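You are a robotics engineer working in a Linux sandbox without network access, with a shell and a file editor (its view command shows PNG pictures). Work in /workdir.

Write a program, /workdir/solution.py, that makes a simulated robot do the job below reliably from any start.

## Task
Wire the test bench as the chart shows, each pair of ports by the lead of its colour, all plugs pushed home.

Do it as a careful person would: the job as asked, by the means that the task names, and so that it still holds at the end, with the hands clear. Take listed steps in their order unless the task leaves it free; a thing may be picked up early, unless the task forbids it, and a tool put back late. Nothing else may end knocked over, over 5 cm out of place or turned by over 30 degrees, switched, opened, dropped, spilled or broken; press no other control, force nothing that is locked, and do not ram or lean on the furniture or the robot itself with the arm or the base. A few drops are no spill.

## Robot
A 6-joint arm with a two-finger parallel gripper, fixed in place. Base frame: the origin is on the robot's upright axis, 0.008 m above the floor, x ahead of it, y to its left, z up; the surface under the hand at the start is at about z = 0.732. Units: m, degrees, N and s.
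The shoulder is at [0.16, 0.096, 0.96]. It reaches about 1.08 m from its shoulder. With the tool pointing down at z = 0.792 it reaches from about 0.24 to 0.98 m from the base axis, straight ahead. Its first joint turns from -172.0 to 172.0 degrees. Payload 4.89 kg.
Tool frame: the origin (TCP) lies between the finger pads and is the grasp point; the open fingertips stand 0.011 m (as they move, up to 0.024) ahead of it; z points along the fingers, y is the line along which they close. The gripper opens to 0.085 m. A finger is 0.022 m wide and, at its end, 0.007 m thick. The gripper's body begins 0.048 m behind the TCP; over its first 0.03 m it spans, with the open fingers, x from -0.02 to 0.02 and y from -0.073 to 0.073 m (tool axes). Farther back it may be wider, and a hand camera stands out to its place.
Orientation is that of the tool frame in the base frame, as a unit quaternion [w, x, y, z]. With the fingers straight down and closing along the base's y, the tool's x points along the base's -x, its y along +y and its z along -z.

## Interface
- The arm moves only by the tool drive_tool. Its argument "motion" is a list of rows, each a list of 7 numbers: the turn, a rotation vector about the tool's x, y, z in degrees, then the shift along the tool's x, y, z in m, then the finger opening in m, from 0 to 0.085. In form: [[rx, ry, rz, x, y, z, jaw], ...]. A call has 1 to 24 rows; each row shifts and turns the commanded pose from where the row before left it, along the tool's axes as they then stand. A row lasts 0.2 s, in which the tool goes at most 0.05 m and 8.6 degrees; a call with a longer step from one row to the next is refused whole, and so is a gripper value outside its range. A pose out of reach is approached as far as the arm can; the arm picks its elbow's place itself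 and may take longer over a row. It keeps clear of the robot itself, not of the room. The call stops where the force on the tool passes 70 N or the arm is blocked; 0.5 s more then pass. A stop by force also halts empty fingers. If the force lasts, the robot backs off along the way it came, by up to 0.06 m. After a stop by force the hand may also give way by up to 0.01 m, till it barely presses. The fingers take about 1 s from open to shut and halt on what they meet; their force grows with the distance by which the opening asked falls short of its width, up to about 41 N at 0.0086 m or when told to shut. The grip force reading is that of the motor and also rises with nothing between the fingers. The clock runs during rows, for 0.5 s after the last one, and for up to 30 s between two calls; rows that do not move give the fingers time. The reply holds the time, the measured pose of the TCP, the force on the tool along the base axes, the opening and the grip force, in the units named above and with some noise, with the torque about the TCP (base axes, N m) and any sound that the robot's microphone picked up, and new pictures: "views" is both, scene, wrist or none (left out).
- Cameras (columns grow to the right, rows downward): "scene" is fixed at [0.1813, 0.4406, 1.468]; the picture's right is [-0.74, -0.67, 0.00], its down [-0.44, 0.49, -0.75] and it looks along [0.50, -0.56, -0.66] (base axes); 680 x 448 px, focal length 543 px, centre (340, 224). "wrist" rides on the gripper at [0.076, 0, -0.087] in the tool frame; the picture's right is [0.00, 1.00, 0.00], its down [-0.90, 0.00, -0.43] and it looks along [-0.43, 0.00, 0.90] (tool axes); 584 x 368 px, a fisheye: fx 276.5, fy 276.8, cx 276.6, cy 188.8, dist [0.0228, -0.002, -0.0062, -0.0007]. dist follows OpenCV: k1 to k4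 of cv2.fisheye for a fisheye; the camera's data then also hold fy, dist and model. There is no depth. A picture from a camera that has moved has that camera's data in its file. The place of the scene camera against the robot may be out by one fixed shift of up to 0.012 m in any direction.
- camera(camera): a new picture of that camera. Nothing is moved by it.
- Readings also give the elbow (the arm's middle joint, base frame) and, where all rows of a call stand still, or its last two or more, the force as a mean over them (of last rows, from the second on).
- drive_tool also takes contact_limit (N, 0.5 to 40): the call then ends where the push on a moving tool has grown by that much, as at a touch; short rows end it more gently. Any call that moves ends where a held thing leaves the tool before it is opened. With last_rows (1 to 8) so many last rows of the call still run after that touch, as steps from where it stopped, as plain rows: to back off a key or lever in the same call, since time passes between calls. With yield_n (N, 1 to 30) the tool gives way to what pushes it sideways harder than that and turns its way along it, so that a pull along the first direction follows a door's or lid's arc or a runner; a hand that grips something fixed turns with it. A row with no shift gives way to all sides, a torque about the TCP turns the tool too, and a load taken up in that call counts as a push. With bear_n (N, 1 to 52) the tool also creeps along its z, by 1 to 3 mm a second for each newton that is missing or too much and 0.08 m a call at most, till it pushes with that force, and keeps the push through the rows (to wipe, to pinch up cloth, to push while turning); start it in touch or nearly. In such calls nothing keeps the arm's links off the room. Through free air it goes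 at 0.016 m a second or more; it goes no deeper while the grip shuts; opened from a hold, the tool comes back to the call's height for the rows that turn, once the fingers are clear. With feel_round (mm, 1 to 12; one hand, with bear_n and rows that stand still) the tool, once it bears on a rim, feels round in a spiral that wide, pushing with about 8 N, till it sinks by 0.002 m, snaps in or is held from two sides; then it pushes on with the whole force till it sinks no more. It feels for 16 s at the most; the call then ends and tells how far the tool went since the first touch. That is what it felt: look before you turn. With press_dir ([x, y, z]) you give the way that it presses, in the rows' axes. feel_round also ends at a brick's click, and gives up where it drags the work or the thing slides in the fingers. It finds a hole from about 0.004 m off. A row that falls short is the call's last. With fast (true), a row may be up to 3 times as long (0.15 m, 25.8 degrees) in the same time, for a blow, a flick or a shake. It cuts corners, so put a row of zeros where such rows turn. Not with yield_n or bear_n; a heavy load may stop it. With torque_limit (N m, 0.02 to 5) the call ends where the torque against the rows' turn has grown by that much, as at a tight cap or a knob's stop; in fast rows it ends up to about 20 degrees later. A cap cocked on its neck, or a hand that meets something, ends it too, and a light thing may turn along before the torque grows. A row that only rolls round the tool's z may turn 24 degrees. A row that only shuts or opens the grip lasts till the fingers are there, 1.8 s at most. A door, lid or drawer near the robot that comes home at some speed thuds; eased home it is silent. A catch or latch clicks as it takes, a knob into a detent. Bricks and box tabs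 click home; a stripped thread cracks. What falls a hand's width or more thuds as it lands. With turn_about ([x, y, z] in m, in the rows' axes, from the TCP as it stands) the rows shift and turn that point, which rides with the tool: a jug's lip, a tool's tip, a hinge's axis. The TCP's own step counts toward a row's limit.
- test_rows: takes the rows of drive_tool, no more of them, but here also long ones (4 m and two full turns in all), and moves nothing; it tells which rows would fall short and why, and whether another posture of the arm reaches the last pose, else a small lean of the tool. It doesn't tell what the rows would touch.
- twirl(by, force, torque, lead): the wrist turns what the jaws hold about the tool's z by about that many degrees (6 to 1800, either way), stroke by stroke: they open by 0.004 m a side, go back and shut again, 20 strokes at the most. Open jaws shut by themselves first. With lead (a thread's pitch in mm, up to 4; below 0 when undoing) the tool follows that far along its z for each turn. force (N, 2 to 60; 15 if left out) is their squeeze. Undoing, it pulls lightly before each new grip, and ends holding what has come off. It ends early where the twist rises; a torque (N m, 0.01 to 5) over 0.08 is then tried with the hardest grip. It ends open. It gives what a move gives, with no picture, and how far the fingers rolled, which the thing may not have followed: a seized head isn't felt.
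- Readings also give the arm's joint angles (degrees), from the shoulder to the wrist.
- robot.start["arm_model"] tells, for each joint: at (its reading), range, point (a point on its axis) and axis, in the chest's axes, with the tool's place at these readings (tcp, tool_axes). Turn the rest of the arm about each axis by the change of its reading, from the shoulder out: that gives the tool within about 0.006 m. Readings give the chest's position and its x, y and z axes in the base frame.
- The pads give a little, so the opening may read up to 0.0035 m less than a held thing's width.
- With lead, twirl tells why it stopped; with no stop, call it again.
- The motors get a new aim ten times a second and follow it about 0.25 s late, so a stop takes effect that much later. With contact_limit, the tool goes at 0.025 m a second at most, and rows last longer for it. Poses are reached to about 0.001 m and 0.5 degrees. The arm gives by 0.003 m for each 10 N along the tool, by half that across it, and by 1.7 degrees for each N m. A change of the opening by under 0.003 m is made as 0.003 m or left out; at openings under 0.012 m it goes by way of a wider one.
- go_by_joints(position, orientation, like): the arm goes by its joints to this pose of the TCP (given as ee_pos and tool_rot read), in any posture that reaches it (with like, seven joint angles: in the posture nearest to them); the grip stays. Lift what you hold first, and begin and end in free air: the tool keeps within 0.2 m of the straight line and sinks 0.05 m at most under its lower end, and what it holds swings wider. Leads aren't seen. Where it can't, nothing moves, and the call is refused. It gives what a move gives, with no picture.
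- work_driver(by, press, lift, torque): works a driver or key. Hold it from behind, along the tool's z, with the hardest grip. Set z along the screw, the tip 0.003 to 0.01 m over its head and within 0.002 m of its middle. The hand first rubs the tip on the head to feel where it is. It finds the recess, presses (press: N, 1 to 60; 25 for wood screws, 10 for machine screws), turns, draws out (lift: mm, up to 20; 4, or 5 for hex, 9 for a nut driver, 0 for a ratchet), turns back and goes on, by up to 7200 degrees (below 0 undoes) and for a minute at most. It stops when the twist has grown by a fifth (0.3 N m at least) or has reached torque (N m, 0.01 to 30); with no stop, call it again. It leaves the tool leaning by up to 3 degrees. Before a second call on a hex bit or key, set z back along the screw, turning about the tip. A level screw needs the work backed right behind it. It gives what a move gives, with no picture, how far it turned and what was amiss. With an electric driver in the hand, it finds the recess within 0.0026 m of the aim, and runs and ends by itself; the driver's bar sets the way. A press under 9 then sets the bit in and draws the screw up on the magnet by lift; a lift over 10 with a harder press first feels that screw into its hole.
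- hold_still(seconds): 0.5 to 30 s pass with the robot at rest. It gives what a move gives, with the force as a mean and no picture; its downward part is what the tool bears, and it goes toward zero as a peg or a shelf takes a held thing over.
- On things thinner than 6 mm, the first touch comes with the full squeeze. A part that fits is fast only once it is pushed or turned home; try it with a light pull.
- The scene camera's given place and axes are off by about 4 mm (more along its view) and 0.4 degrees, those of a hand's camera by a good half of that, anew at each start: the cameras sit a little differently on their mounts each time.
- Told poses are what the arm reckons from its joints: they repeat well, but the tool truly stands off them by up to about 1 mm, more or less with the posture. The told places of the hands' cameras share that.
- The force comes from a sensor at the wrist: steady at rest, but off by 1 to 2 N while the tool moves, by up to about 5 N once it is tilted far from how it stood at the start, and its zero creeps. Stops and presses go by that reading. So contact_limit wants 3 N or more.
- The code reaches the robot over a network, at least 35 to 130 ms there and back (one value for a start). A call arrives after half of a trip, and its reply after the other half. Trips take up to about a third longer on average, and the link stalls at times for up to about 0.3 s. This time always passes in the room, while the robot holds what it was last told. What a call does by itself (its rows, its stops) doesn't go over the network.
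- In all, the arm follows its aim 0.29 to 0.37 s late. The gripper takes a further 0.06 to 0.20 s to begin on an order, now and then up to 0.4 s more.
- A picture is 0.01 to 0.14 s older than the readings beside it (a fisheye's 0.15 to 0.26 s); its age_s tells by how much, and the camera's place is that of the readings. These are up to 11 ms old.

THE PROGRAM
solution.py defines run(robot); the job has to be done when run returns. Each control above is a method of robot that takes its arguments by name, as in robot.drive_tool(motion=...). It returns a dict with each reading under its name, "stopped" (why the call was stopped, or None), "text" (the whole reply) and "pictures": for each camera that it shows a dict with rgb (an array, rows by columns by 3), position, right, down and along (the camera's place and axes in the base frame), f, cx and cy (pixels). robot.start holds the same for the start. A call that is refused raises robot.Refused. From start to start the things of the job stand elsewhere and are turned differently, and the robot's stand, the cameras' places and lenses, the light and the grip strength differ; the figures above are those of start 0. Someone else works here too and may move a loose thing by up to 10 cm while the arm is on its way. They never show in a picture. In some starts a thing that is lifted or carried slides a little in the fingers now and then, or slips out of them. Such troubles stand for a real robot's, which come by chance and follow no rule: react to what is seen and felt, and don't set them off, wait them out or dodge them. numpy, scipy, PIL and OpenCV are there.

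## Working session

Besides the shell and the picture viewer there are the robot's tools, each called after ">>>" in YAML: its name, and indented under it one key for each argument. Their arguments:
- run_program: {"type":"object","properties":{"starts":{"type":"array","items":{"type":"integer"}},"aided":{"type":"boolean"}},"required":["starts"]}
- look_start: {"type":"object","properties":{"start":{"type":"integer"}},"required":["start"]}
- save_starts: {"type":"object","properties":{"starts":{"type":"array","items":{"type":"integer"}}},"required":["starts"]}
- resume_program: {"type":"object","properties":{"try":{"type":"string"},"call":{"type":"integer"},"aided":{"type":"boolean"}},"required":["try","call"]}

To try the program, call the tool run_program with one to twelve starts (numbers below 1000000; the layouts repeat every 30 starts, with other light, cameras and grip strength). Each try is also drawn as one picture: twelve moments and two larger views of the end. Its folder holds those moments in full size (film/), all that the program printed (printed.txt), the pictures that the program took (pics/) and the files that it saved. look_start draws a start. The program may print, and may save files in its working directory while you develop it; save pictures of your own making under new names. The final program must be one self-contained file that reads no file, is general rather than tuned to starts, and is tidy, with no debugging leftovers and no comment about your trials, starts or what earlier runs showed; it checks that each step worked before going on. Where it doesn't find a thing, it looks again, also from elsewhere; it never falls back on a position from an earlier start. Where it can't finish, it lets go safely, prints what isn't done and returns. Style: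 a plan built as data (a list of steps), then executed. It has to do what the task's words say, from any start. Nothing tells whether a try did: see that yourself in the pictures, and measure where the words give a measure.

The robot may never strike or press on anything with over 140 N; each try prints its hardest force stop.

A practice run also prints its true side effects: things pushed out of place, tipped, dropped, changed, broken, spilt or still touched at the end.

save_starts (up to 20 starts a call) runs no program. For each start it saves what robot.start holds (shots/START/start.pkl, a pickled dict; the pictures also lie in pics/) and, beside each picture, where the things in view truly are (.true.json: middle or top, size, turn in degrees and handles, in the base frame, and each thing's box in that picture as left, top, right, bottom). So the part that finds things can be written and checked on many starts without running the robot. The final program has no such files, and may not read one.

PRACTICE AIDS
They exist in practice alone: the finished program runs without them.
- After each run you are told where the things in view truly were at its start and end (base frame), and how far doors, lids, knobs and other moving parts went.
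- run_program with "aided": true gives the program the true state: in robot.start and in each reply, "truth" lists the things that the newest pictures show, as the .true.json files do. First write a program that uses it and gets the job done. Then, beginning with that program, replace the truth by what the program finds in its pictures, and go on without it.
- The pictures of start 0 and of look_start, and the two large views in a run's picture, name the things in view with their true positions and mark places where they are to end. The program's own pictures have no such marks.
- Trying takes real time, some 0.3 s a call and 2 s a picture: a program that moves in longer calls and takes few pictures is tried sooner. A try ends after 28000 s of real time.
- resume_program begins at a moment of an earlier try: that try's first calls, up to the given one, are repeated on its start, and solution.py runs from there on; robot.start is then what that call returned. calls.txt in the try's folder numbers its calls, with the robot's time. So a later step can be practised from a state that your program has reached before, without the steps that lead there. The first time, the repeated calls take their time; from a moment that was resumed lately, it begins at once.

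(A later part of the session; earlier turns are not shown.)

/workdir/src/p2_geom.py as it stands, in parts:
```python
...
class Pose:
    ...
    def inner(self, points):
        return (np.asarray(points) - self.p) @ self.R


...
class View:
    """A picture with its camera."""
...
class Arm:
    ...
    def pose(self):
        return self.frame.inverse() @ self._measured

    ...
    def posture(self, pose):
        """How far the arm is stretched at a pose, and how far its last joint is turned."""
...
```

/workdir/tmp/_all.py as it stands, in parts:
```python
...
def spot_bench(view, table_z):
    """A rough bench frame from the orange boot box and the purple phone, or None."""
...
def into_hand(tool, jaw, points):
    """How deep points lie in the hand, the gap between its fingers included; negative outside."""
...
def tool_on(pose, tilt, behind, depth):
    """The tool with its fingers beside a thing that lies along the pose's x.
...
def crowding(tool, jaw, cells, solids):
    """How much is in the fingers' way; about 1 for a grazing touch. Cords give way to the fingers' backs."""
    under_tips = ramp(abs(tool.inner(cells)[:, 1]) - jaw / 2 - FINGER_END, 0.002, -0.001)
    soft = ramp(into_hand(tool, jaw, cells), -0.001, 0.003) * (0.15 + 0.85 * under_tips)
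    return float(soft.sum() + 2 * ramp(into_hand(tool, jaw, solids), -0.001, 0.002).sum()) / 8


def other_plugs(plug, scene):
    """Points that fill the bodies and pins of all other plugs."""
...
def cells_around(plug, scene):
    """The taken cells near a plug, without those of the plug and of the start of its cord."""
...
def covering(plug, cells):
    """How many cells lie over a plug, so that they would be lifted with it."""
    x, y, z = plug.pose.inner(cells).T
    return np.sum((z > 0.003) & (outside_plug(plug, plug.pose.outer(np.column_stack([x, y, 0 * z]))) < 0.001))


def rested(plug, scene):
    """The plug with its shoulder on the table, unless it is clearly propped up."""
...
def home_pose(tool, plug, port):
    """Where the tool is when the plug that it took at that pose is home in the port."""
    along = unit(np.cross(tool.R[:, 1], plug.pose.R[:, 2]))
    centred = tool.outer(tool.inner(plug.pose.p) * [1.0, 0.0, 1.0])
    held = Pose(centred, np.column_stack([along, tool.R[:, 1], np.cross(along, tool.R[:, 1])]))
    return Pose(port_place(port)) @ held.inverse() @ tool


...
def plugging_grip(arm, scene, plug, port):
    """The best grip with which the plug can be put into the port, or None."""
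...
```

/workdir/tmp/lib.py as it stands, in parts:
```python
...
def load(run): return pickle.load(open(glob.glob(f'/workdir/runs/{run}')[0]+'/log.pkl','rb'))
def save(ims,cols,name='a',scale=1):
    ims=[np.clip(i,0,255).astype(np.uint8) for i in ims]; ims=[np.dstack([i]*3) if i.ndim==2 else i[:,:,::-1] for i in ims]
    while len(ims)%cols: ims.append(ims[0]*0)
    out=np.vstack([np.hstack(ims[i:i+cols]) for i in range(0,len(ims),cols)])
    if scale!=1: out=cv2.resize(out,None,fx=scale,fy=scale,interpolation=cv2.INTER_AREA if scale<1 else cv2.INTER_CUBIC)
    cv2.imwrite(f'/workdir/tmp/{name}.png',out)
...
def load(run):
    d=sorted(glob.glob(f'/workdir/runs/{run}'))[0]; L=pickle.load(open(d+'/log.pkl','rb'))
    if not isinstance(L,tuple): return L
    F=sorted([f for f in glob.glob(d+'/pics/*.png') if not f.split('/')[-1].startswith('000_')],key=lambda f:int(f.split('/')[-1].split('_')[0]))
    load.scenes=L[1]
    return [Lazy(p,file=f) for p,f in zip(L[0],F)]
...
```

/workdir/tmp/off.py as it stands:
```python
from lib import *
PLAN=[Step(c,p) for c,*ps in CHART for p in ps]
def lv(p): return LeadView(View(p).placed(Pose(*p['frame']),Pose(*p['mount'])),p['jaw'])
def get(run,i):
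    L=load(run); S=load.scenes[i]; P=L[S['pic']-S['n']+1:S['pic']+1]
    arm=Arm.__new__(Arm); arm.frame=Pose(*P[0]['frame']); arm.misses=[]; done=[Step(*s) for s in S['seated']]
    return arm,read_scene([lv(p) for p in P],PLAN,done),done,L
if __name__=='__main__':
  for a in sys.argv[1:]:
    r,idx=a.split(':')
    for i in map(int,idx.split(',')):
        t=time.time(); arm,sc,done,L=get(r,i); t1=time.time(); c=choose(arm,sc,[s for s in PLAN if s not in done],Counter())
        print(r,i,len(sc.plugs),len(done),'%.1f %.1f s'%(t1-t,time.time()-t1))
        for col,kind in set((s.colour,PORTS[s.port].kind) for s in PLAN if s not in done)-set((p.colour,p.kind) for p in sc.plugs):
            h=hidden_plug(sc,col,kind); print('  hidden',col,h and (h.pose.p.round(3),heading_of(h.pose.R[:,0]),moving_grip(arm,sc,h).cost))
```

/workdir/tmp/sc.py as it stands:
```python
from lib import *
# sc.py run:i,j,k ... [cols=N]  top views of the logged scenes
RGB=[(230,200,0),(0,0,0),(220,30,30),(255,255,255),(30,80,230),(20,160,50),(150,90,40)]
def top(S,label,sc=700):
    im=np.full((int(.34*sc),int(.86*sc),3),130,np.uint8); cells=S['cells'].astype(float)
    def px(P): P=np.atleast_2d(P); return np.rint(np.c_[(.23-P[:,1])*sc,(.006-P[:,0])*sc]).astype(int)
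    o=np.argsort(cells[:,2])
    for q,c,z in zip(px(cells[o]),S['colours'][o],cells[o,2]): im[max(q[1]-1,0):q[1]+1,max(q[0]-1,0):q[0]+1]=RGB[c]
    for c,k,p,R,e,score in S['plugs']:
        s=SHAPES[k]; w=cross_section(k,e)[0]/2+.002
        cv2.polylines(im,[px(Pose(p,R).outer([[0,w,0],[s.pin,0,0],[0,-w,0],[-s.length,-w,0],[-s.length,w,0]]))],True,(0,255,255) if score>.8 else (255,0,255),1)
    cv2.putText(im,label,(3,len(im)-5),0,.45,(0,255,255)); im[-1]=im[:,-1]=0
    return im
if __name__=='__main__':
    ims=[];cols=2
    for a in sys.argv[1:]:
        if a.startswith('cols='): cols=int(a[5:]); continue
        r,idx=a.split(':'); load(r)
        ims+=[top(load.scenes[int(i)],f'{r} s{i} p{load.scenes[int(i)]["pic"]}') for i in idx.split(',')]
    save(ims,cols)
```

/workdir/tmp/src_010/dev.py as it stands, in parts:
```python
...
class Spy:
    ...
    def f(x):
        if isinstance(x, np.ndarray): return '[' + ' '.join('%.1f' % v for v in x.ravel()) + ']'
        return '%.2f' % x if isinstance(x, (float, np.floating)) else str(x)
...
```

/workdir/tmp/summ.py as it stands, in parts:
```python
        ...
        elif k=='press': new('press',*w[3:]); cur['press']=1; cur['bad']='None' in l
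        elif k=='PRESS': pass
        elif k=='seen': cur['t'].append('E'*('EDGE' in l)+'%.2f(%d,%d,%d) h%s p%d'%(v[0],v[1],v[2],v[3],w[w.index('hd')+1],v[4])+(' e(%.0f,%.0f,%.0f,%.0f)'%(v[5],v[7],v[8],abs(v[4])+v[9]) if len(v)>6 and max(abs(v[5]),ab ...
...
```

>>> run_program:
  starts: [4,15,22,14,2]

```text
start 4: the program ran to its end; ended at 1820 s after 833 calls; force stops 0; side effects: none; picture: runs/012_start4/film.png
truly, at the start (base frame, m): red test lead middle [0.559, 0.041, 0.744]; red plug middle [0.644, 0.135, 0.744], turned -53.0 degrees; red plug middle [0.689, 0.081, 0.745], turned -68.0 degrees; yellow test lead middle [0.591, 0.023, 0.742]; yellow plug middle [0.723, 0.031, 0.744], turned -98.0 degrees; yellow plug middle [0.705, -0.022, 0.744], turned -97.0 degrees; black test lead middle [0.504, -0.073, 0.741]; black plug middle [0.624, -0.024, 0.744], turned -80.0 degrees; black plug middle [0.634, -0.075, 0.744], turned -80.0 degrees; green test lead middle [0.538, -0.296, 0.742]; green plug middle [0.646, -0.23, 0.743], turned -71.0 degrees; green plug middle [0.663, -0.28, 0.743], turned -70.0 degrees; white test lead middle [0.445, -0.29, 0.745]; white plug middle [0.569, -0.344, 0.744], turned -118.0 degrees; white plug middle [0.525, -0.371, 0.744], turned -119.0 degrees; blue test lead middle [0.554, -0.39, 0.743]
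truly, at the end (base frame, m): red test lead middle [0.53, 0.166, 0.742]; red plug middle [0.632, 0.225, 0.744], turned -90.0 degrees; red plug middle [0.673, 0.156, 0.745], turned -77.0 degrees; yellow test lead middle [0.66, 0.096, 0.756]; yellow plug middle [0.783, 0.098, 0.773], turned -100.0 degrees; yellow plug middle [0.768, 0.02, 0.773], turned -101.0 degrees; black test lead middle [0.632, -0.061, 0.756]; black plug middle [0.765, -0.016, 0.773], turned -100.0 degrees; black plug middle [0.741, -0.146, 0.773], turned -100.0 degrees; green test lead middle [0.461, -0.32, 0.743]; green plug middle [0.454, -0.171, 0.743], turned -19.0 degrees; green plug middle [0.569, -0.252, 0.743], turned -19.0 degrees; white test lead middle [0.578, -0.351, 0.756]; white plug middle [0.573, -0.193, 0.744], turned 176.0 degrees; white plug middle [0.696, -0.383, 0.773], turned -100.0 degrees; blue test lead middle [0.602, -0.318, 0.761]
Traceback (most recent call last):
  File "solution.py", line 1362, in run
    _run(Spy(robot))
    ~~~~^^^^^^^^^^^^
  File "solution.py", line 1306, in run
    execute(arm, plan, done)
    ~~~~~~~^^^^^^^^^^^^^^^^^
  File "solution.py", line 1464, in execute
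    raise KeyError
KeyError

start 15: the program ran to its end; ended at 1776 s after 806 calls; force stops 0; side effects: none; picture: runs/012_start15/film.png
truly, at the start (base frame, m): red test lead middle [0.605, 0.034, 0.75]; red plug middle [0.734, 0.028, 0.753], turned -104.0 degrees; red plug middle [0.722, -0.023, 0.753], turned -104.0 degrees; yellow test lead middle [0.585, -0.141, 0.752]; yellow plug middle [0.706, -0.092, 0.753], turned -77.0 degrees; yellow plug middle [0.704, -0.128, 0.753], turned -69.0 degrees; black test lead middle [0.569, -0.165, 0.752]; black plug middle [0.699, -0.197, 0.753], turned -114.0 degrees; black plug middle [0.668, -0.244, 0.753], turned -114.0 degrees; green test lead middle [0.579, -0.405, 0.753]; green plug middle [0.647, -0.313, 0.752], turned -91.0 degrees; green plug middle [0.646, -0.365, 0.752], turned -91.0 degrees; white test lead middle [0.467, -0.337, 0.75]; white plug middle [0.59, -0.31, 0.752], turned -90.0 degrees; white plug middle [0.59, -0.362, 0.752], turned -90.0 degrees; blue test lead middle [0.576, -0.607, 0.75]
truly, at the end (base frame, m): red test lead middle [0.645, -0.118, 0.765]; red plug middle [0.773, -0.099, 0.782], turned -98.0 degrees; red plug middle [0.765, -0.159, 0.782], turned -98.0 degrees; yellow test lead middle [0.595, 0.013, 0.76]; yellow plug middle [0.79, 0.051, 0.782], turned -97.0 degrees; yellow plug middle [0.489, -0.152, 0.753], turned 170.0 degrees; black test lead middle [0.541, -0.022, 0.751]; black plug middle [0.476, -0.129, 0.754], turned 142.0 degrees; black plug middle [0.467, -0.122, 0.754], turned 139.0 degrees; green test lead middle [0.651, -0.482, 0.771]; green plug middle [0.737, -0.353, 0.782], turned -97.0 degrees; green plug middle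 [0.706, -0.58, 0.782], turned -98.0 degrees; white test lead middle [0.63, -0.507, 0.757]; white plug middle [0.527, -0.414, 0.752], turned 37.0 degrees; white plug middle [0.726, -0.433, 0.782], turned -98.0 degrees; blue test lead middle [0.629, -0.369, 0.765]
Not done: the yellow lead isn't in SUPPLY 12 V.
Not done: the black lead isn't in SUPPLY -.
Not done: the black lead isn't in BOOT BOX -.
Not done: the white lead isn't in HUB 3.

start 22: the program ran to its end; ended at 2014 s after 871 calls; force stops 0; side effects: none; picture: runs/012_start22/film.png
truly, at the start (base frame, m): red test lead middle [0.265, 0.598, 0.74]; red plug middle [0.234, 0.726, 0.743], turned 3.0 degrees; red plug middle [0.286, 0.724, 0.743], turned 3.0 degrees; yellow test lead middle [0.341, 0.561, 0.742]; yellow plug middle [0.345, 0.687, 0.743], turned -17.0 degrees; yellow plug middle [0.395, 0.672, 0.743], turned -17.0 degrees; black test lead middle [0.31, 0.483, 0.74]; black plug middle [0.334, 0.606, 0.743], turned -21.0 degrees; black plug middle [0.374, 0.597, 0.743], turned -23.0 degrees; green test lead middle [0.505, 0.392, 0.74]; green plug middle [0.492, 0.517, 0.742], turned -6.0 degrees; green plug middle [0.544, 0.511, 0.742], turned -6.0 degrees; white test lead middle [0.602, 0.357, 0.742]; white plug middle [0.605, 0.495, 0.742], turned -7.0 degrees; white plug middle [0.645, 0.459, 0.742], turned -2.0 degrees; blue test lead middle [0.668, 0.381, 0.74]
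truly, at the end (base frame, m): red test lead middle [0.353, 0.595, 0.755]; red plug middle [0.381, 0.724, 0.772], turned -31.0 degrees; red plug middle [0.434, 0.693, 0.772], turned -30.0 degrees; yellow test lead middle [0.144, 0.679, 0.748]; yellow plug middle [0.249, 0.798, 0.772], turned -31.0 degrees; yellow plug middle [0.252, 0.611, 0.744], turned -97.0 degrees; black test lead middle [0.341, 0.526, 0.741]; black plug middle [0.29, 0.653, 0.743], turned 0.0 degrees; black plug middle [0.438, 0.64, 0.744], turned -30.0 degrees; green test lead middle [0.603, 0.433, 0.747]; green plug middle [0.602, 0.591, 0.772], turned -30.0 degrees; green plug middle [0.767, 0.424, 0.742], turned -72.0 degrees; white test lead middle [0.538, 0.475, 0.747]; white plug middle [0.574, 0.607, 0.772], turned -30.0 degrees; white plug middle [0.672, 0.511, 0.742], turned -58.0 degrees; blue test lead middle [0.573, 0.485, 0.759]
Not done: the yellow lead isn't in SUPPLY 12 V.
Not done: the black lead isn't in SUPPLY -.
Not done: the black lead isn't in BOOT BOX -.
Not done: the white lead isn't in PHONE A.
Not done: the green lead isn't in PHONE C.

start 14: the program ran to its end; ended at 1856 s after 835 calls; force stops 0; side effects: none; picture: runs/012_start14/film.png
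truly, at the start (base frame, m): red test lead middle [0.184, 0.573, 0.739]; red plug middle [0.28, 0.66, 0.742], turned -59.0 degrees; red plug middle [0.307, 0.616, 0.742], turned -59.0 degrees; yellow test lead middle [0.446, 0.39, 0.741]; yellow plug middle [0.429, 0.518, 0.743], turned -2.0 degrees; yellow plug middle [0.482, 0.51, 0.742], turned -5.0 degrees; black test lead middle [0.427, 0.434, 0.74]; black plug middle [0.54, 0.497, 0.742], turned -71.0 degrees; black plug middle [0.558, 0.444, 0.743], turned -72.0 degrees; green test lead middle [0.58, 0.261, 0.739]; green plug middle [0.548, 0.381, 0.741], turned 2.0 degrees; green plug middle [0.6, 0.387, 0.741], turned 1.0 degrees; white test lead middle [0.626, 0.186, 0.74]; white plug middle [0.635, 0.314, 0.741], turned -13.0 degrees; white plug middle [0.681, 0.295, 0.741], turned -17.0 degrees; blue test lead middle [0.7, 0.282, 0.739]
truly, at the end (base frame, m): red test lead middle [0.476, 0.393, 0.749]; red plug middle [0.384, 0.409, 0.742], turned -10.0 degrees; red plug middle [0.523, 0.566, 0.771], turned -32.0 degrees; yellow test lead middle [0.309, 0.491, 0.746]; yellow plug middle [0.148, 0.528, 0.742], turned 55.0 degrees; yellow plug middle [0.409, 0.635, 0.771], turned -32.0 degrees; black test lead middle [0.435, 0.412, 0.748]; black plug middle [0.554, 0.546, 0.771], turned 147.0 degrees; black plug middle [0.263, 0.458, 0.742], turned -124.0 degrees; green test lead middle [0.759, 0.276, 0.752]; green plug middle [0.685, 0.397, 0.743], turned -156.0 degrees; green plug middle [0.88, 0.335, 0.771], turned -34.0 degrees; white test lead middle [0.644, 0.344, 0.75]; white plug middle [0.66, 0.475, 0.771], turned -33.0 degrees; white plug middle [0.755, 0.414, 0.77], turned -33.0 degrees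; blue test lead middle [0.667, 0.351, 0.756]
Not done: the yellow lead isn't in TESTER 12 V.
Not done: the black lead isn't in SUPPLY -.
Not done: the red lead isn't in SUPPLY +.
Not done: the green lead isn't in HUB 4.

start 2: the program ran to its end; ended at 2003 s after 903 calls; force stops 0; side effects: none; picture: runs/012_start2/film.png
truly, at the start (base frame, m): red test lead middle [0.319, 0.53, 0.735]; red plug middle [0.35, 0.661, 0.737], turned -23.0 degrees; red plug middle [0.401, 0.625, 0.737], turned -28.0 degrees; yellow test lead middle [0.389, 0.568, 0.734]; yellow plug middle [0.477, 0.659, 0.737], turned -56.0 degrees; yellow plug middle [0.506, 0.616, 0.737], turned -56.0 degrees; black test lead middle [0.404, 0.471, 0.734]; black plug middle [0.503, 0.556, 0.737], turned -61.0 degrees; black plug middle [0.528, 0.511, 0.737], turned -61.0 degrees; green test lead middle [0.5, 0.408, 0.734]; green plug middle [0.608, 0.473, 0.736], turned -71.0 degrees; green plug middle [0.625, 0.424, 0.736], turned -71.0 degrees; white test lead middle [0.623, 0.29, 0.734]; white plug middle [0.669, 0.407, 0.736], turned -34.0 degrees; white plug middle [0.713, 0.378, 0.736], turned -34.0 degrees; blue test lead middle [0.717, 0.175, 0.734]
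truly, at the end (base frame, m): red test lead middle [0.451, 0.541, 0.752]; red plug middle [0.514, 0.656, 0.766], turned -45.0 degrees; red plug middle [0.557, 0.613, 0.766], turned -45.0 degrees; yellow test lead middle [0.402, 0.551, 0.741]; yellow plug middle [0.265, 0.568, 0.737], turned 50.0 degrees; yellow plug middle [0.461, 0.705, 0.766], turned -45.0 degrees; black test lead middle [0.452, 0.544, 0.75]; black plug middle [0.488, 0.682, 0.765], turned -45.0 degrees; black plug middle [0.582, 0.588, 0.766], turned -45.0 degrees; green test lead middle [0.695, 0.316, 0.749]; green plug middle [0.693, 0.472, 0.766], turned -45.0 degrees; green plug middle [0.855, 0.31, 0.765], turned -45.0 degrees; white test lead middle [0.623, 0.372, 0.747]; white plug middle [0.671, 0.495, 0.765], turned -45.0 degrees; white plug middle [0.75, 0.415, 0.765], turned -46.0 degrees; blue test lead middle [0.68, 0.262, 0.743]
Not done: the yellow lead isn't in TESTER 12 V.
Not done: the blue lead isn't in HUB 1.
```

```bash
cd /workdir/tmp && grep TEXT ../runs/012_start4/notes.txt | sed 's/force: .*joint angles/ J/; s/elbow: .*chest axes[^\\]*//' | cut -c1-520; grep -h "parked\|CAUGHT\|GONE\|down False" ../runs/012_*/notes.txt | cut -c1-110 | grep -v "parked True"; grep -c PARK ../runs/012_*/notes.txt; sed -i 's/def top(S,label,sc=700)/def top(S,label,sc=460)/; s/int(.34\*sc)/int(.5*sc)/; s/ims=\[\];cols=2/ims=[];cols=3/' sc.py; python3 sc.py 012_start4:0,3,6 012_start15:0,3,6 012_start22:0,3,6 012_start14:0,3,6 012_start2:0,3,6
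```

```text
c816 p507 TEXT {'stopped': None, 'text': "t: 1816.8\nee_pos: [0.4461, -0.1323, 0.9375]\ntool_rot: [-0.001, 0.981, -0.193, -0.003]\n J: [-38.0, -6.6, 0.0, 127.7, 120.8, 90.1, 164.3]\n
c817 p507 TEXT {'stopped': None, 'text': "t: 1818.0\nee_pos: [0.4476, -0.1354, 0.9376]\ntool_rot: [-0.005, 0.957, -0.29, 0.0]\n J: [-38.6, -6.4, 0.0, 127.5, 120.9, 89.5, 175.2]\n
c818 p507 TEXT {'stopped': None, 'text': "t: 1819.2\nee_pos: [0.4476, -0.1353, 0.9376]\ntool_rot: [-0.005, 0.957, -0.29, 0.0]\n J: [-38.6, -6.4, 0.0, 127.5, 120.9, 89.5, 175.1]\n
c819 p507 TEXT {'stopped': None, 'text': "t: 1820.4\nee_pos: [0.4476, -0.1353, 0.9376]\ntool_rot: [-0.005, 0.988, -0.156, -0.001]\n J: [-38.5, -6.4, 0.0, 127.4, 120.7, 89.6, 159.3]\n
c140 p100 down False [-0.1 0.0 3.6] [0.9 -1.3 1.2]
c238 p168 down False [-0.2 -0.2 4.1] [-0.2 -0.8 0.9]
c268 p191 down False [0.0 0.1 4.2] [0.4 -0.5 1.1]
../runs/012_start14/notes.txt:6
../runs/012_start15/notes.txt:6
../runs/012_start2/notes.txt:6
../runs/012_start22/notes.txt:6
../runs/012_start4/notes.txt:9
```

View /workdir/tmp/a.png

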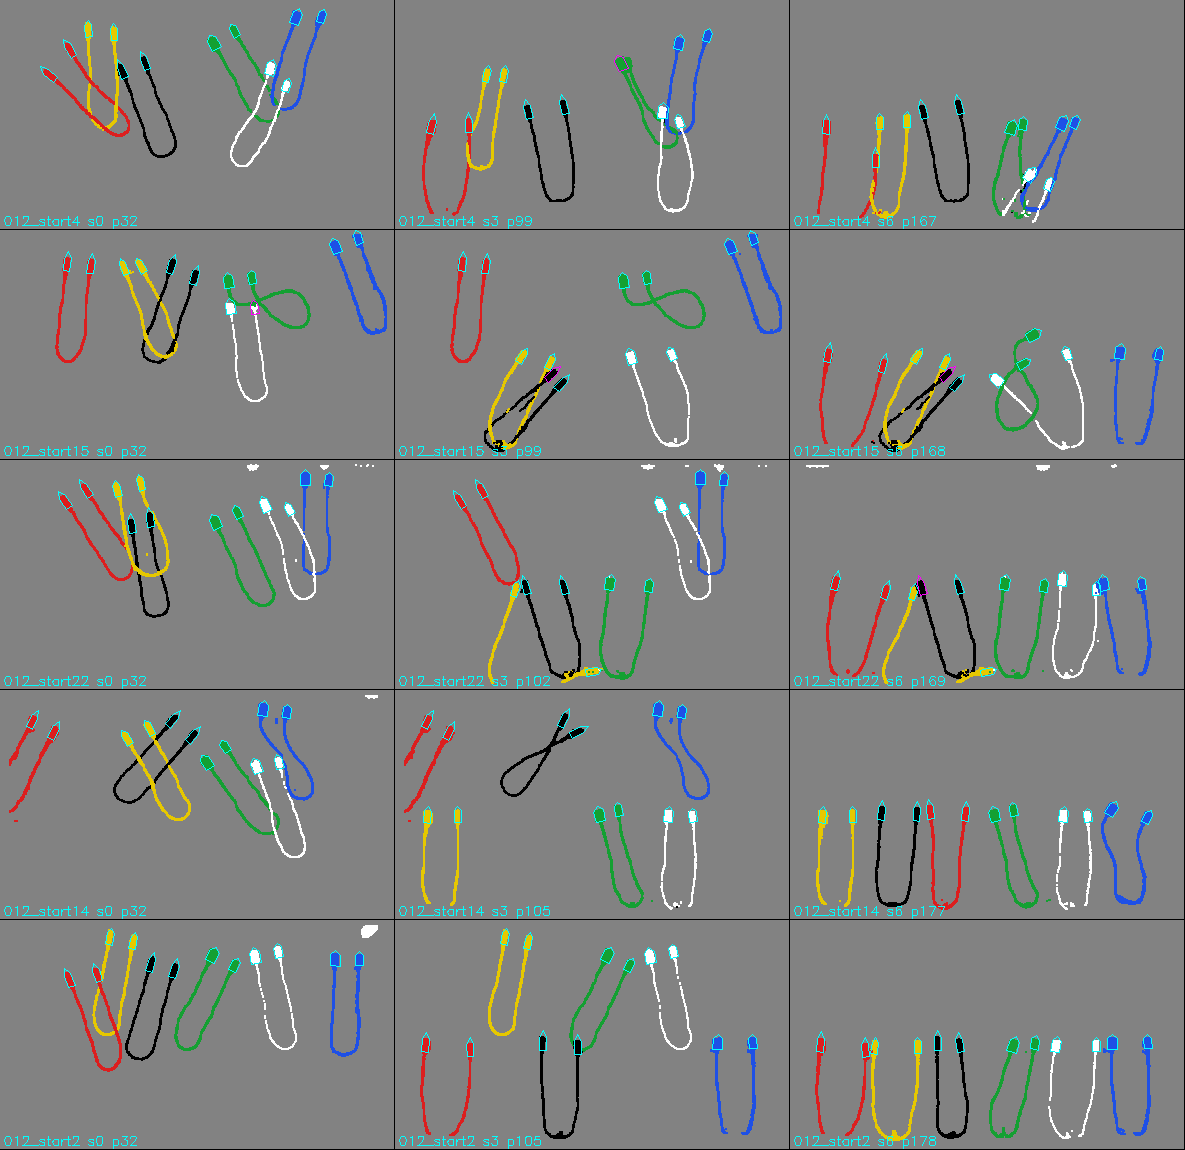

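```bash
cd /workdir/tmp; python3 sc.py 012_start14:7,9,11,13,15,17 012_start2:7,9,11,13,15,17; python3 -c "
from lib import *
L=load('012_start14'); ims=[p['rgb'] for p in L if p.get('model')!='fisheye']; print(len(ims)); save([ims[i] for i in (0,1,4,5,10,11)],3,'b',.55)"
```

```text
12
```

View /workdir/tmp/a.png

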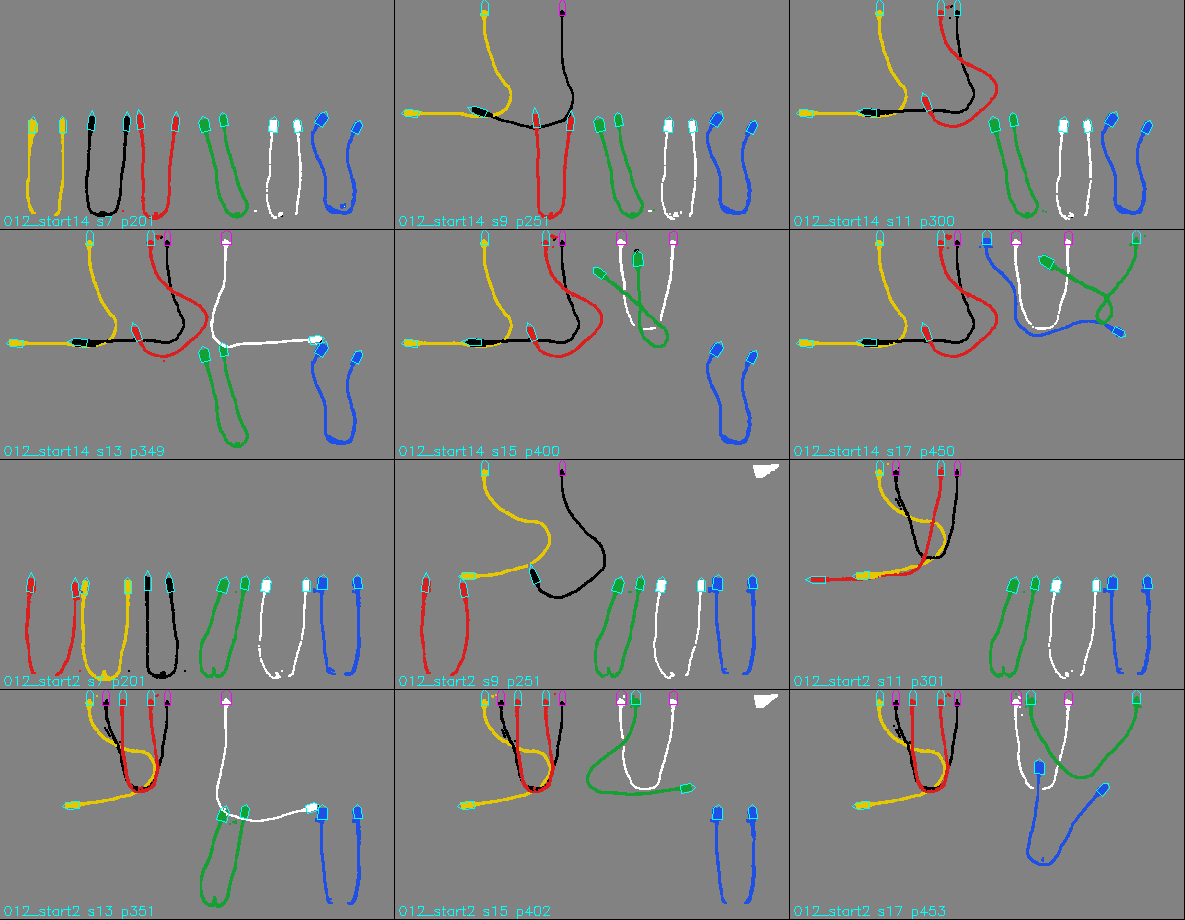

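View /workdir/tmp/b.png

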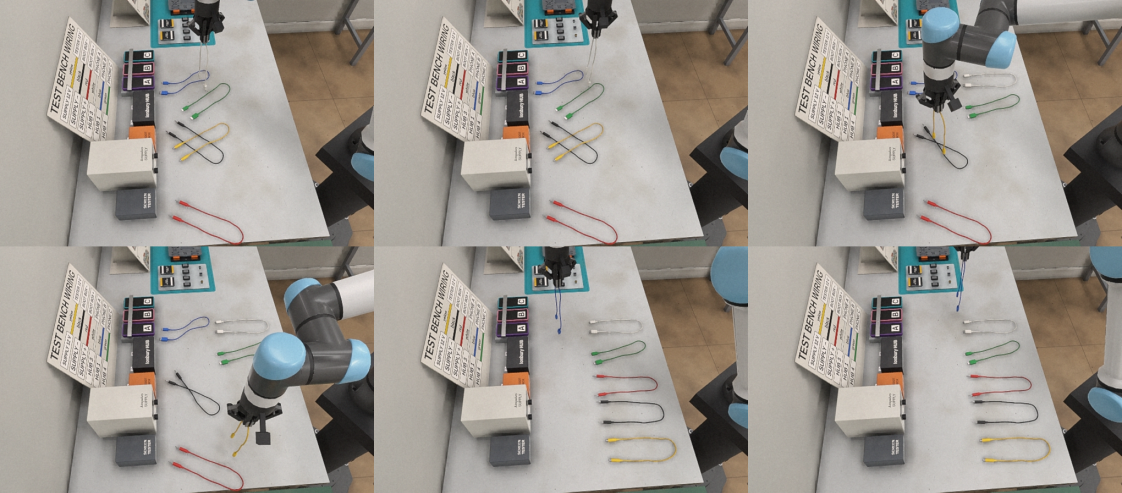

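```bash
cd /workdir/tmp && python3 summ.py '012_*' | cut -c1-200; cat > t.py <<'E'
from lib import *
import json
t=json.load(open(glob.glob('/workdir/shots/14/pics/*scene.true.json')[0]))
t=t if isinstance(t,list) else t.get('things',t)
print([x['name'] for x in t]); print([x for x in t if x['name'] in('red test lead','green plug')])
E
python3 t.py
```

```text
['red test lead', 'red plug', 'red plug', 'yellow test lead', 'yellow plug', 'yellow plug', 'black test lead', 'black plug', 'black plug', 'green test lead', 'green plug', 'green plug', 'white test lead', 'white plug', 'white plug', 'blue test lead']
[{'name': 'red test lead', 'centre': [0.184, 0.573, 0.739], 'corners': [[0.12, 0.519, 0.739], [0.282, 0.601, 0.742], [0.256, 0.646, 0.742], [0.104, 0.547, 0.739]], 'top_z': 0.743, 'box': [333, 374, 443, 444]}, {'name': 'green plug', 'centre': [0.548, 0.381, 0.741], 'size': [0.017, 0.009, 0.034], 'yaw': 2.0, 'tilt': 90, 'foot_top_z': [0.737, 0.746], 'box': [345, 205, 363, 219]}, {'name': 'green plug', 'centre': [0.6, 0.387, 0.741], 'size': [0.013, 0.008, 0.03], 'yaw': 1.0, 'tilt': 90, 'foot_top_z': [0.737, 0.745], 'box': [330, 191, 345, 202]}]Traceback (most recent call last):
  File "/workdir/tmp/summ.py", line 21, in <module>
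    elif k=='width': cur['t'].append('w%.1f'%v[0])
                     ^^^
NameError: name 'cur' is not defined. Did you mean: 'chr'?
```

```bash
cd /workdir/tmp && sed -i "s/        elif k=='PRESS': pass/        elif k=='PRESS': pass\n        elif k=='PARK': new('park',*w[3:]); cur['press']=1; cur['bad']='None' in l/" summ.py; python3 summ.py '012_*' | cut -c1-170; cat > t.py <<'E'
from lib import *
import json
rows=[]
for s in range(30):
    st=pickle.load(open(f'/workdir/shots/{s}/start.pkl','rb')); f=spot_bench(View(st['pictures']['scene']),.74)
    t=json.load(open(glob.glob(f'/workdir/shots/{s}/pics/*scene.true.json')[0])); t=t if isinstance(t,list) else t['things']
    C=f.inner(np.vstack([x['corners'] for x in t if 'corners' in x])); h=''
    for c in('green','white'):
        P=[x for x in t if x['name']==c+' plug']; l=[x for x in t if x['name']==c+' test lead']
        if len(P)==2:
            a,b=sorted(P,key=lambda x:-x['size'][0]); m=np.array(l[0]['centre']); h+='L' if np.cross(b['centre']-m,a['centre']-m)[2]>0 else 'R'
    rows.append('%d:x%.2f y%.2f..%.2f %s'%(s,C[:,0].min(),C[:,1].min(),C[:,1].max(),h))
print(' | '.join(rows))
E
python3 t.py
```

```text
== 012_start2 12 rounds 10 ok 6 pressed real 2117 s sim 2003.20 maxF [21]
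  s6 p178 yel/TV 0.98(-258,45,5) h-5 p0  
  s16 p427 blu/H1 0.95(-251,-470,4) h-1 p0 w16.8 CARRY  w16.8 (-50,-199,108)  
== 012_start4 12 rounds 7 ok 9 pressed real 1981 s sim 1820.40 maxF [21, 19]
  s3 p99 park yellow 1.07 DOWN4  
  s6 p167 park blue 3.94 DOWN4  
  s7 p190 park blue 3.52 DOWN4  
  s12 p315 red/B+ 0.98(-121,154,5) h24 p1  
  s13 p338 red/S+ 0.98(-174,214,5) h10 p0  
  s14 p361 whi/H3 0.85(-338,-392,7) h-12 p0  
  s16 p409 gre/H4 0.96(-281,-253,3) h34 p0  
  s17 p432 gre/PC 0.96(-286,-283,3) h50 p0  
  s19 p480 blu/PB 0.94(-211,-505,3) h-79 p0 w12.9 +0:2.1 TEXT {'stopped': None, 'text': "t: 1816.8\nee_pos: TEXT {'stopped': None, 'text': "t: 1818.0\nee_pos: TEXT {'stop
== 012_start14 12 rounds 8 ok 6 pressed real 2066 s sim 1856.00 maxF [19]
  s6 p177 yel/TV 0.99(-255,159,6) h-5 p0  
  s9 p251 bla/S- 0.87(-231,59,5) h70 p0  
  s11 p300 red/S+ 0.97(-207,-62,6) h22 p0  
  s13 p349 whi/PA 0.85(-230,-465,6) h-83 p-1 w12.8 +0:2.0 +2:1.7 x0.5 F15 OK
  s14 p375 gre/H4 0.97(-255,-211,5) h14 p-1 w16.8 CARRY  w16.8 (-51,-296,108)  
== 012_start15 12 rounds 8 ok 6 pressed real 1866 s sim 1776.20 maxF [21, 21]
  s7 p193 yel/SV 0.96(-274,-132,5) h-66 p0  
  s8 p216 bla/B- 0.75(-303,-86,6) h-97 p-5 w4.8  
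  s9 p242 bla/S- 0.74(-301,-87,6) h-98 p-4  
  s12 p315 whi/H3 0.84(-313,-210,6) h48 p-5  
== 012_start22 12 rounds 7 ok 6 pressed real 2206 s sim 2013.50 maxF []
  s7 p194 yel/SV 0.92(-387,-109,4) h-130 p2 w10.9 +0:8.3 x5.0 F0 
  s8 p219 bla/B- 0.91(-257,-133,4) h16 p0 w10.9 CARRY  w10.9 (-47,-131,55)  
  s9 p244 bla/S- 0.89(-273,-4,4) h102 p0 w10.9 CARRY  w10.9 (-155,-11,173)  
  s13 p345 whi/PA 0.87(-251,-434,4) h-65 p0 w12.8 CARRY  w13.1 (-37,-377,55)  
  s15 p397 gre/PC 0.94(-266,-396,3) h-111 p0 w13.1 CARRY  w13.1 (-70,-515,174)  
0:x-0.28 y-0.58..0.10 LL | 1:x-0.36 y-0.58..0.11 LL | 2:x-0.32 y-0.56..0.06 LL | 3:x-0.29 y-0.47..0.10 LL | 4:x-0.33 y-0.47..0.09 LL | 5:x-0.38 y-0.46..0.24 LL | 6:x-0.30 y-0.55..0.13 LL | 7:x-0.37 y-0.46..0.12 LL | 8:x-0.35 y-0.50..0.07 LL | 9:x-0.30 y-0.58..0.20 LL | 10:x-0.34 y-0.45..0.13 LL | 11:x-0.35 y-0.54..0.07 LL | 12:x-0.34 y-0.60..0.07 LL | 13:x-0.31 y-0.51..0.11 LL | 14:x-0.36 y-0.46..0.24 LL | 15:x-0.37 y-0.61..0.10 LL | 16:x-0.33 y-0.60..0.24 LL | 17:x-0.32 y-0.49..0.11 LL | 18:x-0.33 y-0.55..0.09 LL | 19:x-0.38 y-0.55..0.07 LL | 20:x-0.38 y-0.60..0.16 LL | 21:x-0.35 y-0.63..0.20 LL | 22:x-0.29 y-0.54..0.02 LL | 23:x-0.34 y-0.54..0.14 LL | 24:x-0.28 y-0.59..0.09 LL | 25:x-0.37 y-0.50..0.10 LL | 26:x-0.35 y-0.43..0.10 LL | 27:x-0.40 y-0.56..0.10 LL | 28:x-0.34 y-0.46..0.10 LL | 29:x-0.34 y-0.52..0.09 LL
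```

```bash
cd /workdir/tmp && grep -h CARRY ../runs/012_*/notes.txt | cut -c1-200; cat > t.py <<'E'
from off import *
for r,i,c,y,port in (('012_start14',6,'yellow',.159,'TESTER 12 V'),('012_start14',11,'red',-.062,'SUPPLY +'),('012_start4',12,'red',.154,'BOOT BOX +')):
    arm,sc,done,L=get(r,i); p=rested(min([p for p in sc.plugs if p.colour==c],key=lambda p:abs(p.pose.p[1]-y)),sc)
    g=plugging_grip(arm,sc,p,port); t=tool_on(p.pose,26,.0035,.0065); ca=cells_around(p,sc)
    print(p.pose.p.round(4),g and g.cost,arm.posture(t),covering(p,ca),crowding(t,.022,ca,other_plugs(p,sc)),[round(arm.posture(home_pose(tool_on(p.pose,k,.0035,.0065),p,port))[0],3) for k in(10,26)])
    d=into_hand(t,.022,ca); print((p.pose.inner(ca[d>-.001])[::8]*1000).round().tolist()[:12])
E
python3 t.py
```

```text
c631 p378 CARRY None 16.80 [0.1 0.1 0.5] [-51.5 -296.2 108.1]
c806 p430 CARRY None 16.80 [-1.3 -0.1 1.0] [-50.6 -199.2 108.4]
c363 p222 CARRY None 10.90 [-0.2 0.5 0.3] [-47.6 -131.6 55.3]
c402 p247 CARRY None 10.90 [-0.3 -0.3 -0.9] [-155.5 -11.5 173.8]
c615 p348 CARRY None 13.10 [1.0 0.2 0.3] [-37.4 -377.4 55.8]
c711 p400 CARRY None 13.10 [-0.2 0.3 -0.7] [-70.5 -515.0 174.0]
[-0.2561  0.1592  0.0055] None (np.float64(0.27690422155602373), 11.86522779183497) 0 3.019333960464741 [np.float64(0.572), np.float64(0.509)]
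[[-11.0, -12.0, 19.0], [-13.0, -10.0, 15.0], [-19.0, -11.0, 19.0], [-27.0, -10.0, 13.0]]
[-0.2082 -0.0622  0.0055] None (np.float64(0.2962400349074274), -52.91612422323022) 0 3.6725296260276115 [np.float64(0.561), np.float64(0.495)]
[[-21.0, 7.0, -3.0], [-24.0, 10.0, -3.0], [-22.0, 14.0, 1.0], [-21.0, 18.0, 3.0], [-26.0, 9.0, 5.0], [-25.0, 13.0, 3.0], [-22.0, 18.0, 1.0]]
[-0.1222  0.1546  0.0055] None (np.float64(0.39943199039689836), -13.56497600276274) 0 16.06830270135696 [np.float64(0.532), np.float64(0.466)]
[[-17.0, -24.0, 8.0], [-20.0, -20.0, 3.0], [-29.0, -16.0, 27.0], [-33.0, -14.0, 33.0], [-38.0, -12.0, 29.0], [-19.0, -18.0, 3.0], [-21.0, -17.0, 7.0], [-23.0, -17.0, 5.0], [-21.0, -13.0, -1.0], [-25.0, -16.0, 5.0], [-23.0, -12.0, 1.0], [-22.0, -10.0, 23.0]]
```

```bash
cd /workdir/tmp
python3 - <<'E'
import re,glob
for f in sorted(glob.glob('/workdir/runs/0[01]*/notes.txt')):
    cur=None;out=[]
    for l in open(f):
        w=l.split()
        if len(w)<3: continue
        v=[float(x) for x in re.findall(r'-?\d+\.\d+',l)]
        if w[2]=='STEP': cur=[w[3][:3]+w[4][0]]; out.append(cur)
        if w[2] in('press','PARK'): cur=None
        if cur and w[2]=='push': cur.append((v[0],-v[3],'snap' in l))
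    S={}
    for c in out:
        pre=[p[1] for p in c[1:] if not p[2]]
        if pre: S.setdefault({'yel':'bar','red':'ban','bla':'ban'}.get(c[0][:3],c[0][3]),[]).append(int(max(pre)))
        if pre and max(pre)>27: print('  ',c[0],' '.join('%.1f:%d%s'%(x,F,'*'*s) for x,F,s in c[1:]))
    print(f.split('/')[-2],{k:max(v) for k,v in sorted(S.items())})
E
```

```text
008_start1 {'H': 16, 'ban': 21, 'bar': 13}
   greP -2.8:2 -1.5:2 -1.0:3 -0.4:5 -0.4:7 -0.3:9 -0.3:14 -0.2:16 -0.2:18 -0.1:21 0.1:25 1.0:26 1.6:26 2.2:27 3.8:27 3.8:27 4.5:30
008_start24 {'H': 19, 'P': 30, 'ban': 9, 'bar': 9}
008_start8 {'H': 21, 'P': 9, 'ban': 18, 'bar': 11}
009_start0 {'H': 18, 'P': 19, 'ban': 15, 'bar': 18}
009_start13 {'H': 13, 'P': 15, 'ban': 20, 'bar': 20}
009_start14 {'H': 20, 'P': 18, 'ban': 19, 'bar': 16}
009_start15 {'H': 16, 'P': 12, 'ban': 22, 'bar': 17}
009_start24 {'H': 13, 'P': 15, 'ban': 9, 'bar': 10}
009_start4 {'H': 15, 'P': 19, 'ban': 21, 'bar': 18}
009_start5 {'H': 21, 'P': 19, 'ban': 19, 'bar': 13}
009_start8 {'H': 20, 'P': 9, 'ban': 18, 'bar': 11}
010_start1 {'H': 11, 'P': 12, 'ban': 20, 'bar': 20}
010_start14 {'H': 20, 'P': 20, 'ban': 21, 'bar': 19}
   yelT -4.8:3 -4.7:5 -4.2:7 -3.9:7 -3.4:9 -3.0:10 -2.5:13 -2.2:14 -2.2:17 -2.1:20 -2.0:24 -1.8:27 -1.7:28 -1.7:32 -1.5:35 -1.2:37 -0.8:37 0.9:36 1.0:37 3.5:33*
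   yelS -6.6:2 -6.5:3 -6.3:5 -5.5:8 -5.2:8 -4.5:11 -3.9:13 -3.7:14 -3.2:16 -2.8:17 -2.4:19 -2.1:20 -1.7:22 -0.8:23 0.1:23 0.7:24 1.1:25 1.8:28 1.8:29 1.9:32 2.1:35 2.2:37 2.3:40 2.3:44 2.5:47
010_start15 {'ban': 21, 'bar': 47}
010_start2 {'ban': 17}
010_start20 {'H': 15, 'P': 14, 'ban': 21, 'bar': 22}
010_start22 {'H': 18, 'P': 14, 'ban': 22, 'bar': 12}
010_start24 {'H': 11, 'P': 26, 'ban': 10, 'bar': 10}
010_start4 {'H': 15, 'P': 14, 'ban': 21, 'bar': 17}
010_start6 {'H': 17, 'P': 21, 'ban': 20, 'bar': 16}
010_start8 {}
012_start14 {'H': 18, 'P': 17, 'ban': 14, 'bar': 19}
012_start15 {'H': 21, 'P': 15, 'ban': 21, 'bar': 17}
012_start2 {'H': 19, 'P': 21, 'ban': 17, 'bar': 8}
012_start22 {'H': 16, 'P': 12, 'ban': 13, 'bar': 13}
012_start4 {'H': 17, 'P': 18, 'ban': 21, 'bar': 17}
```

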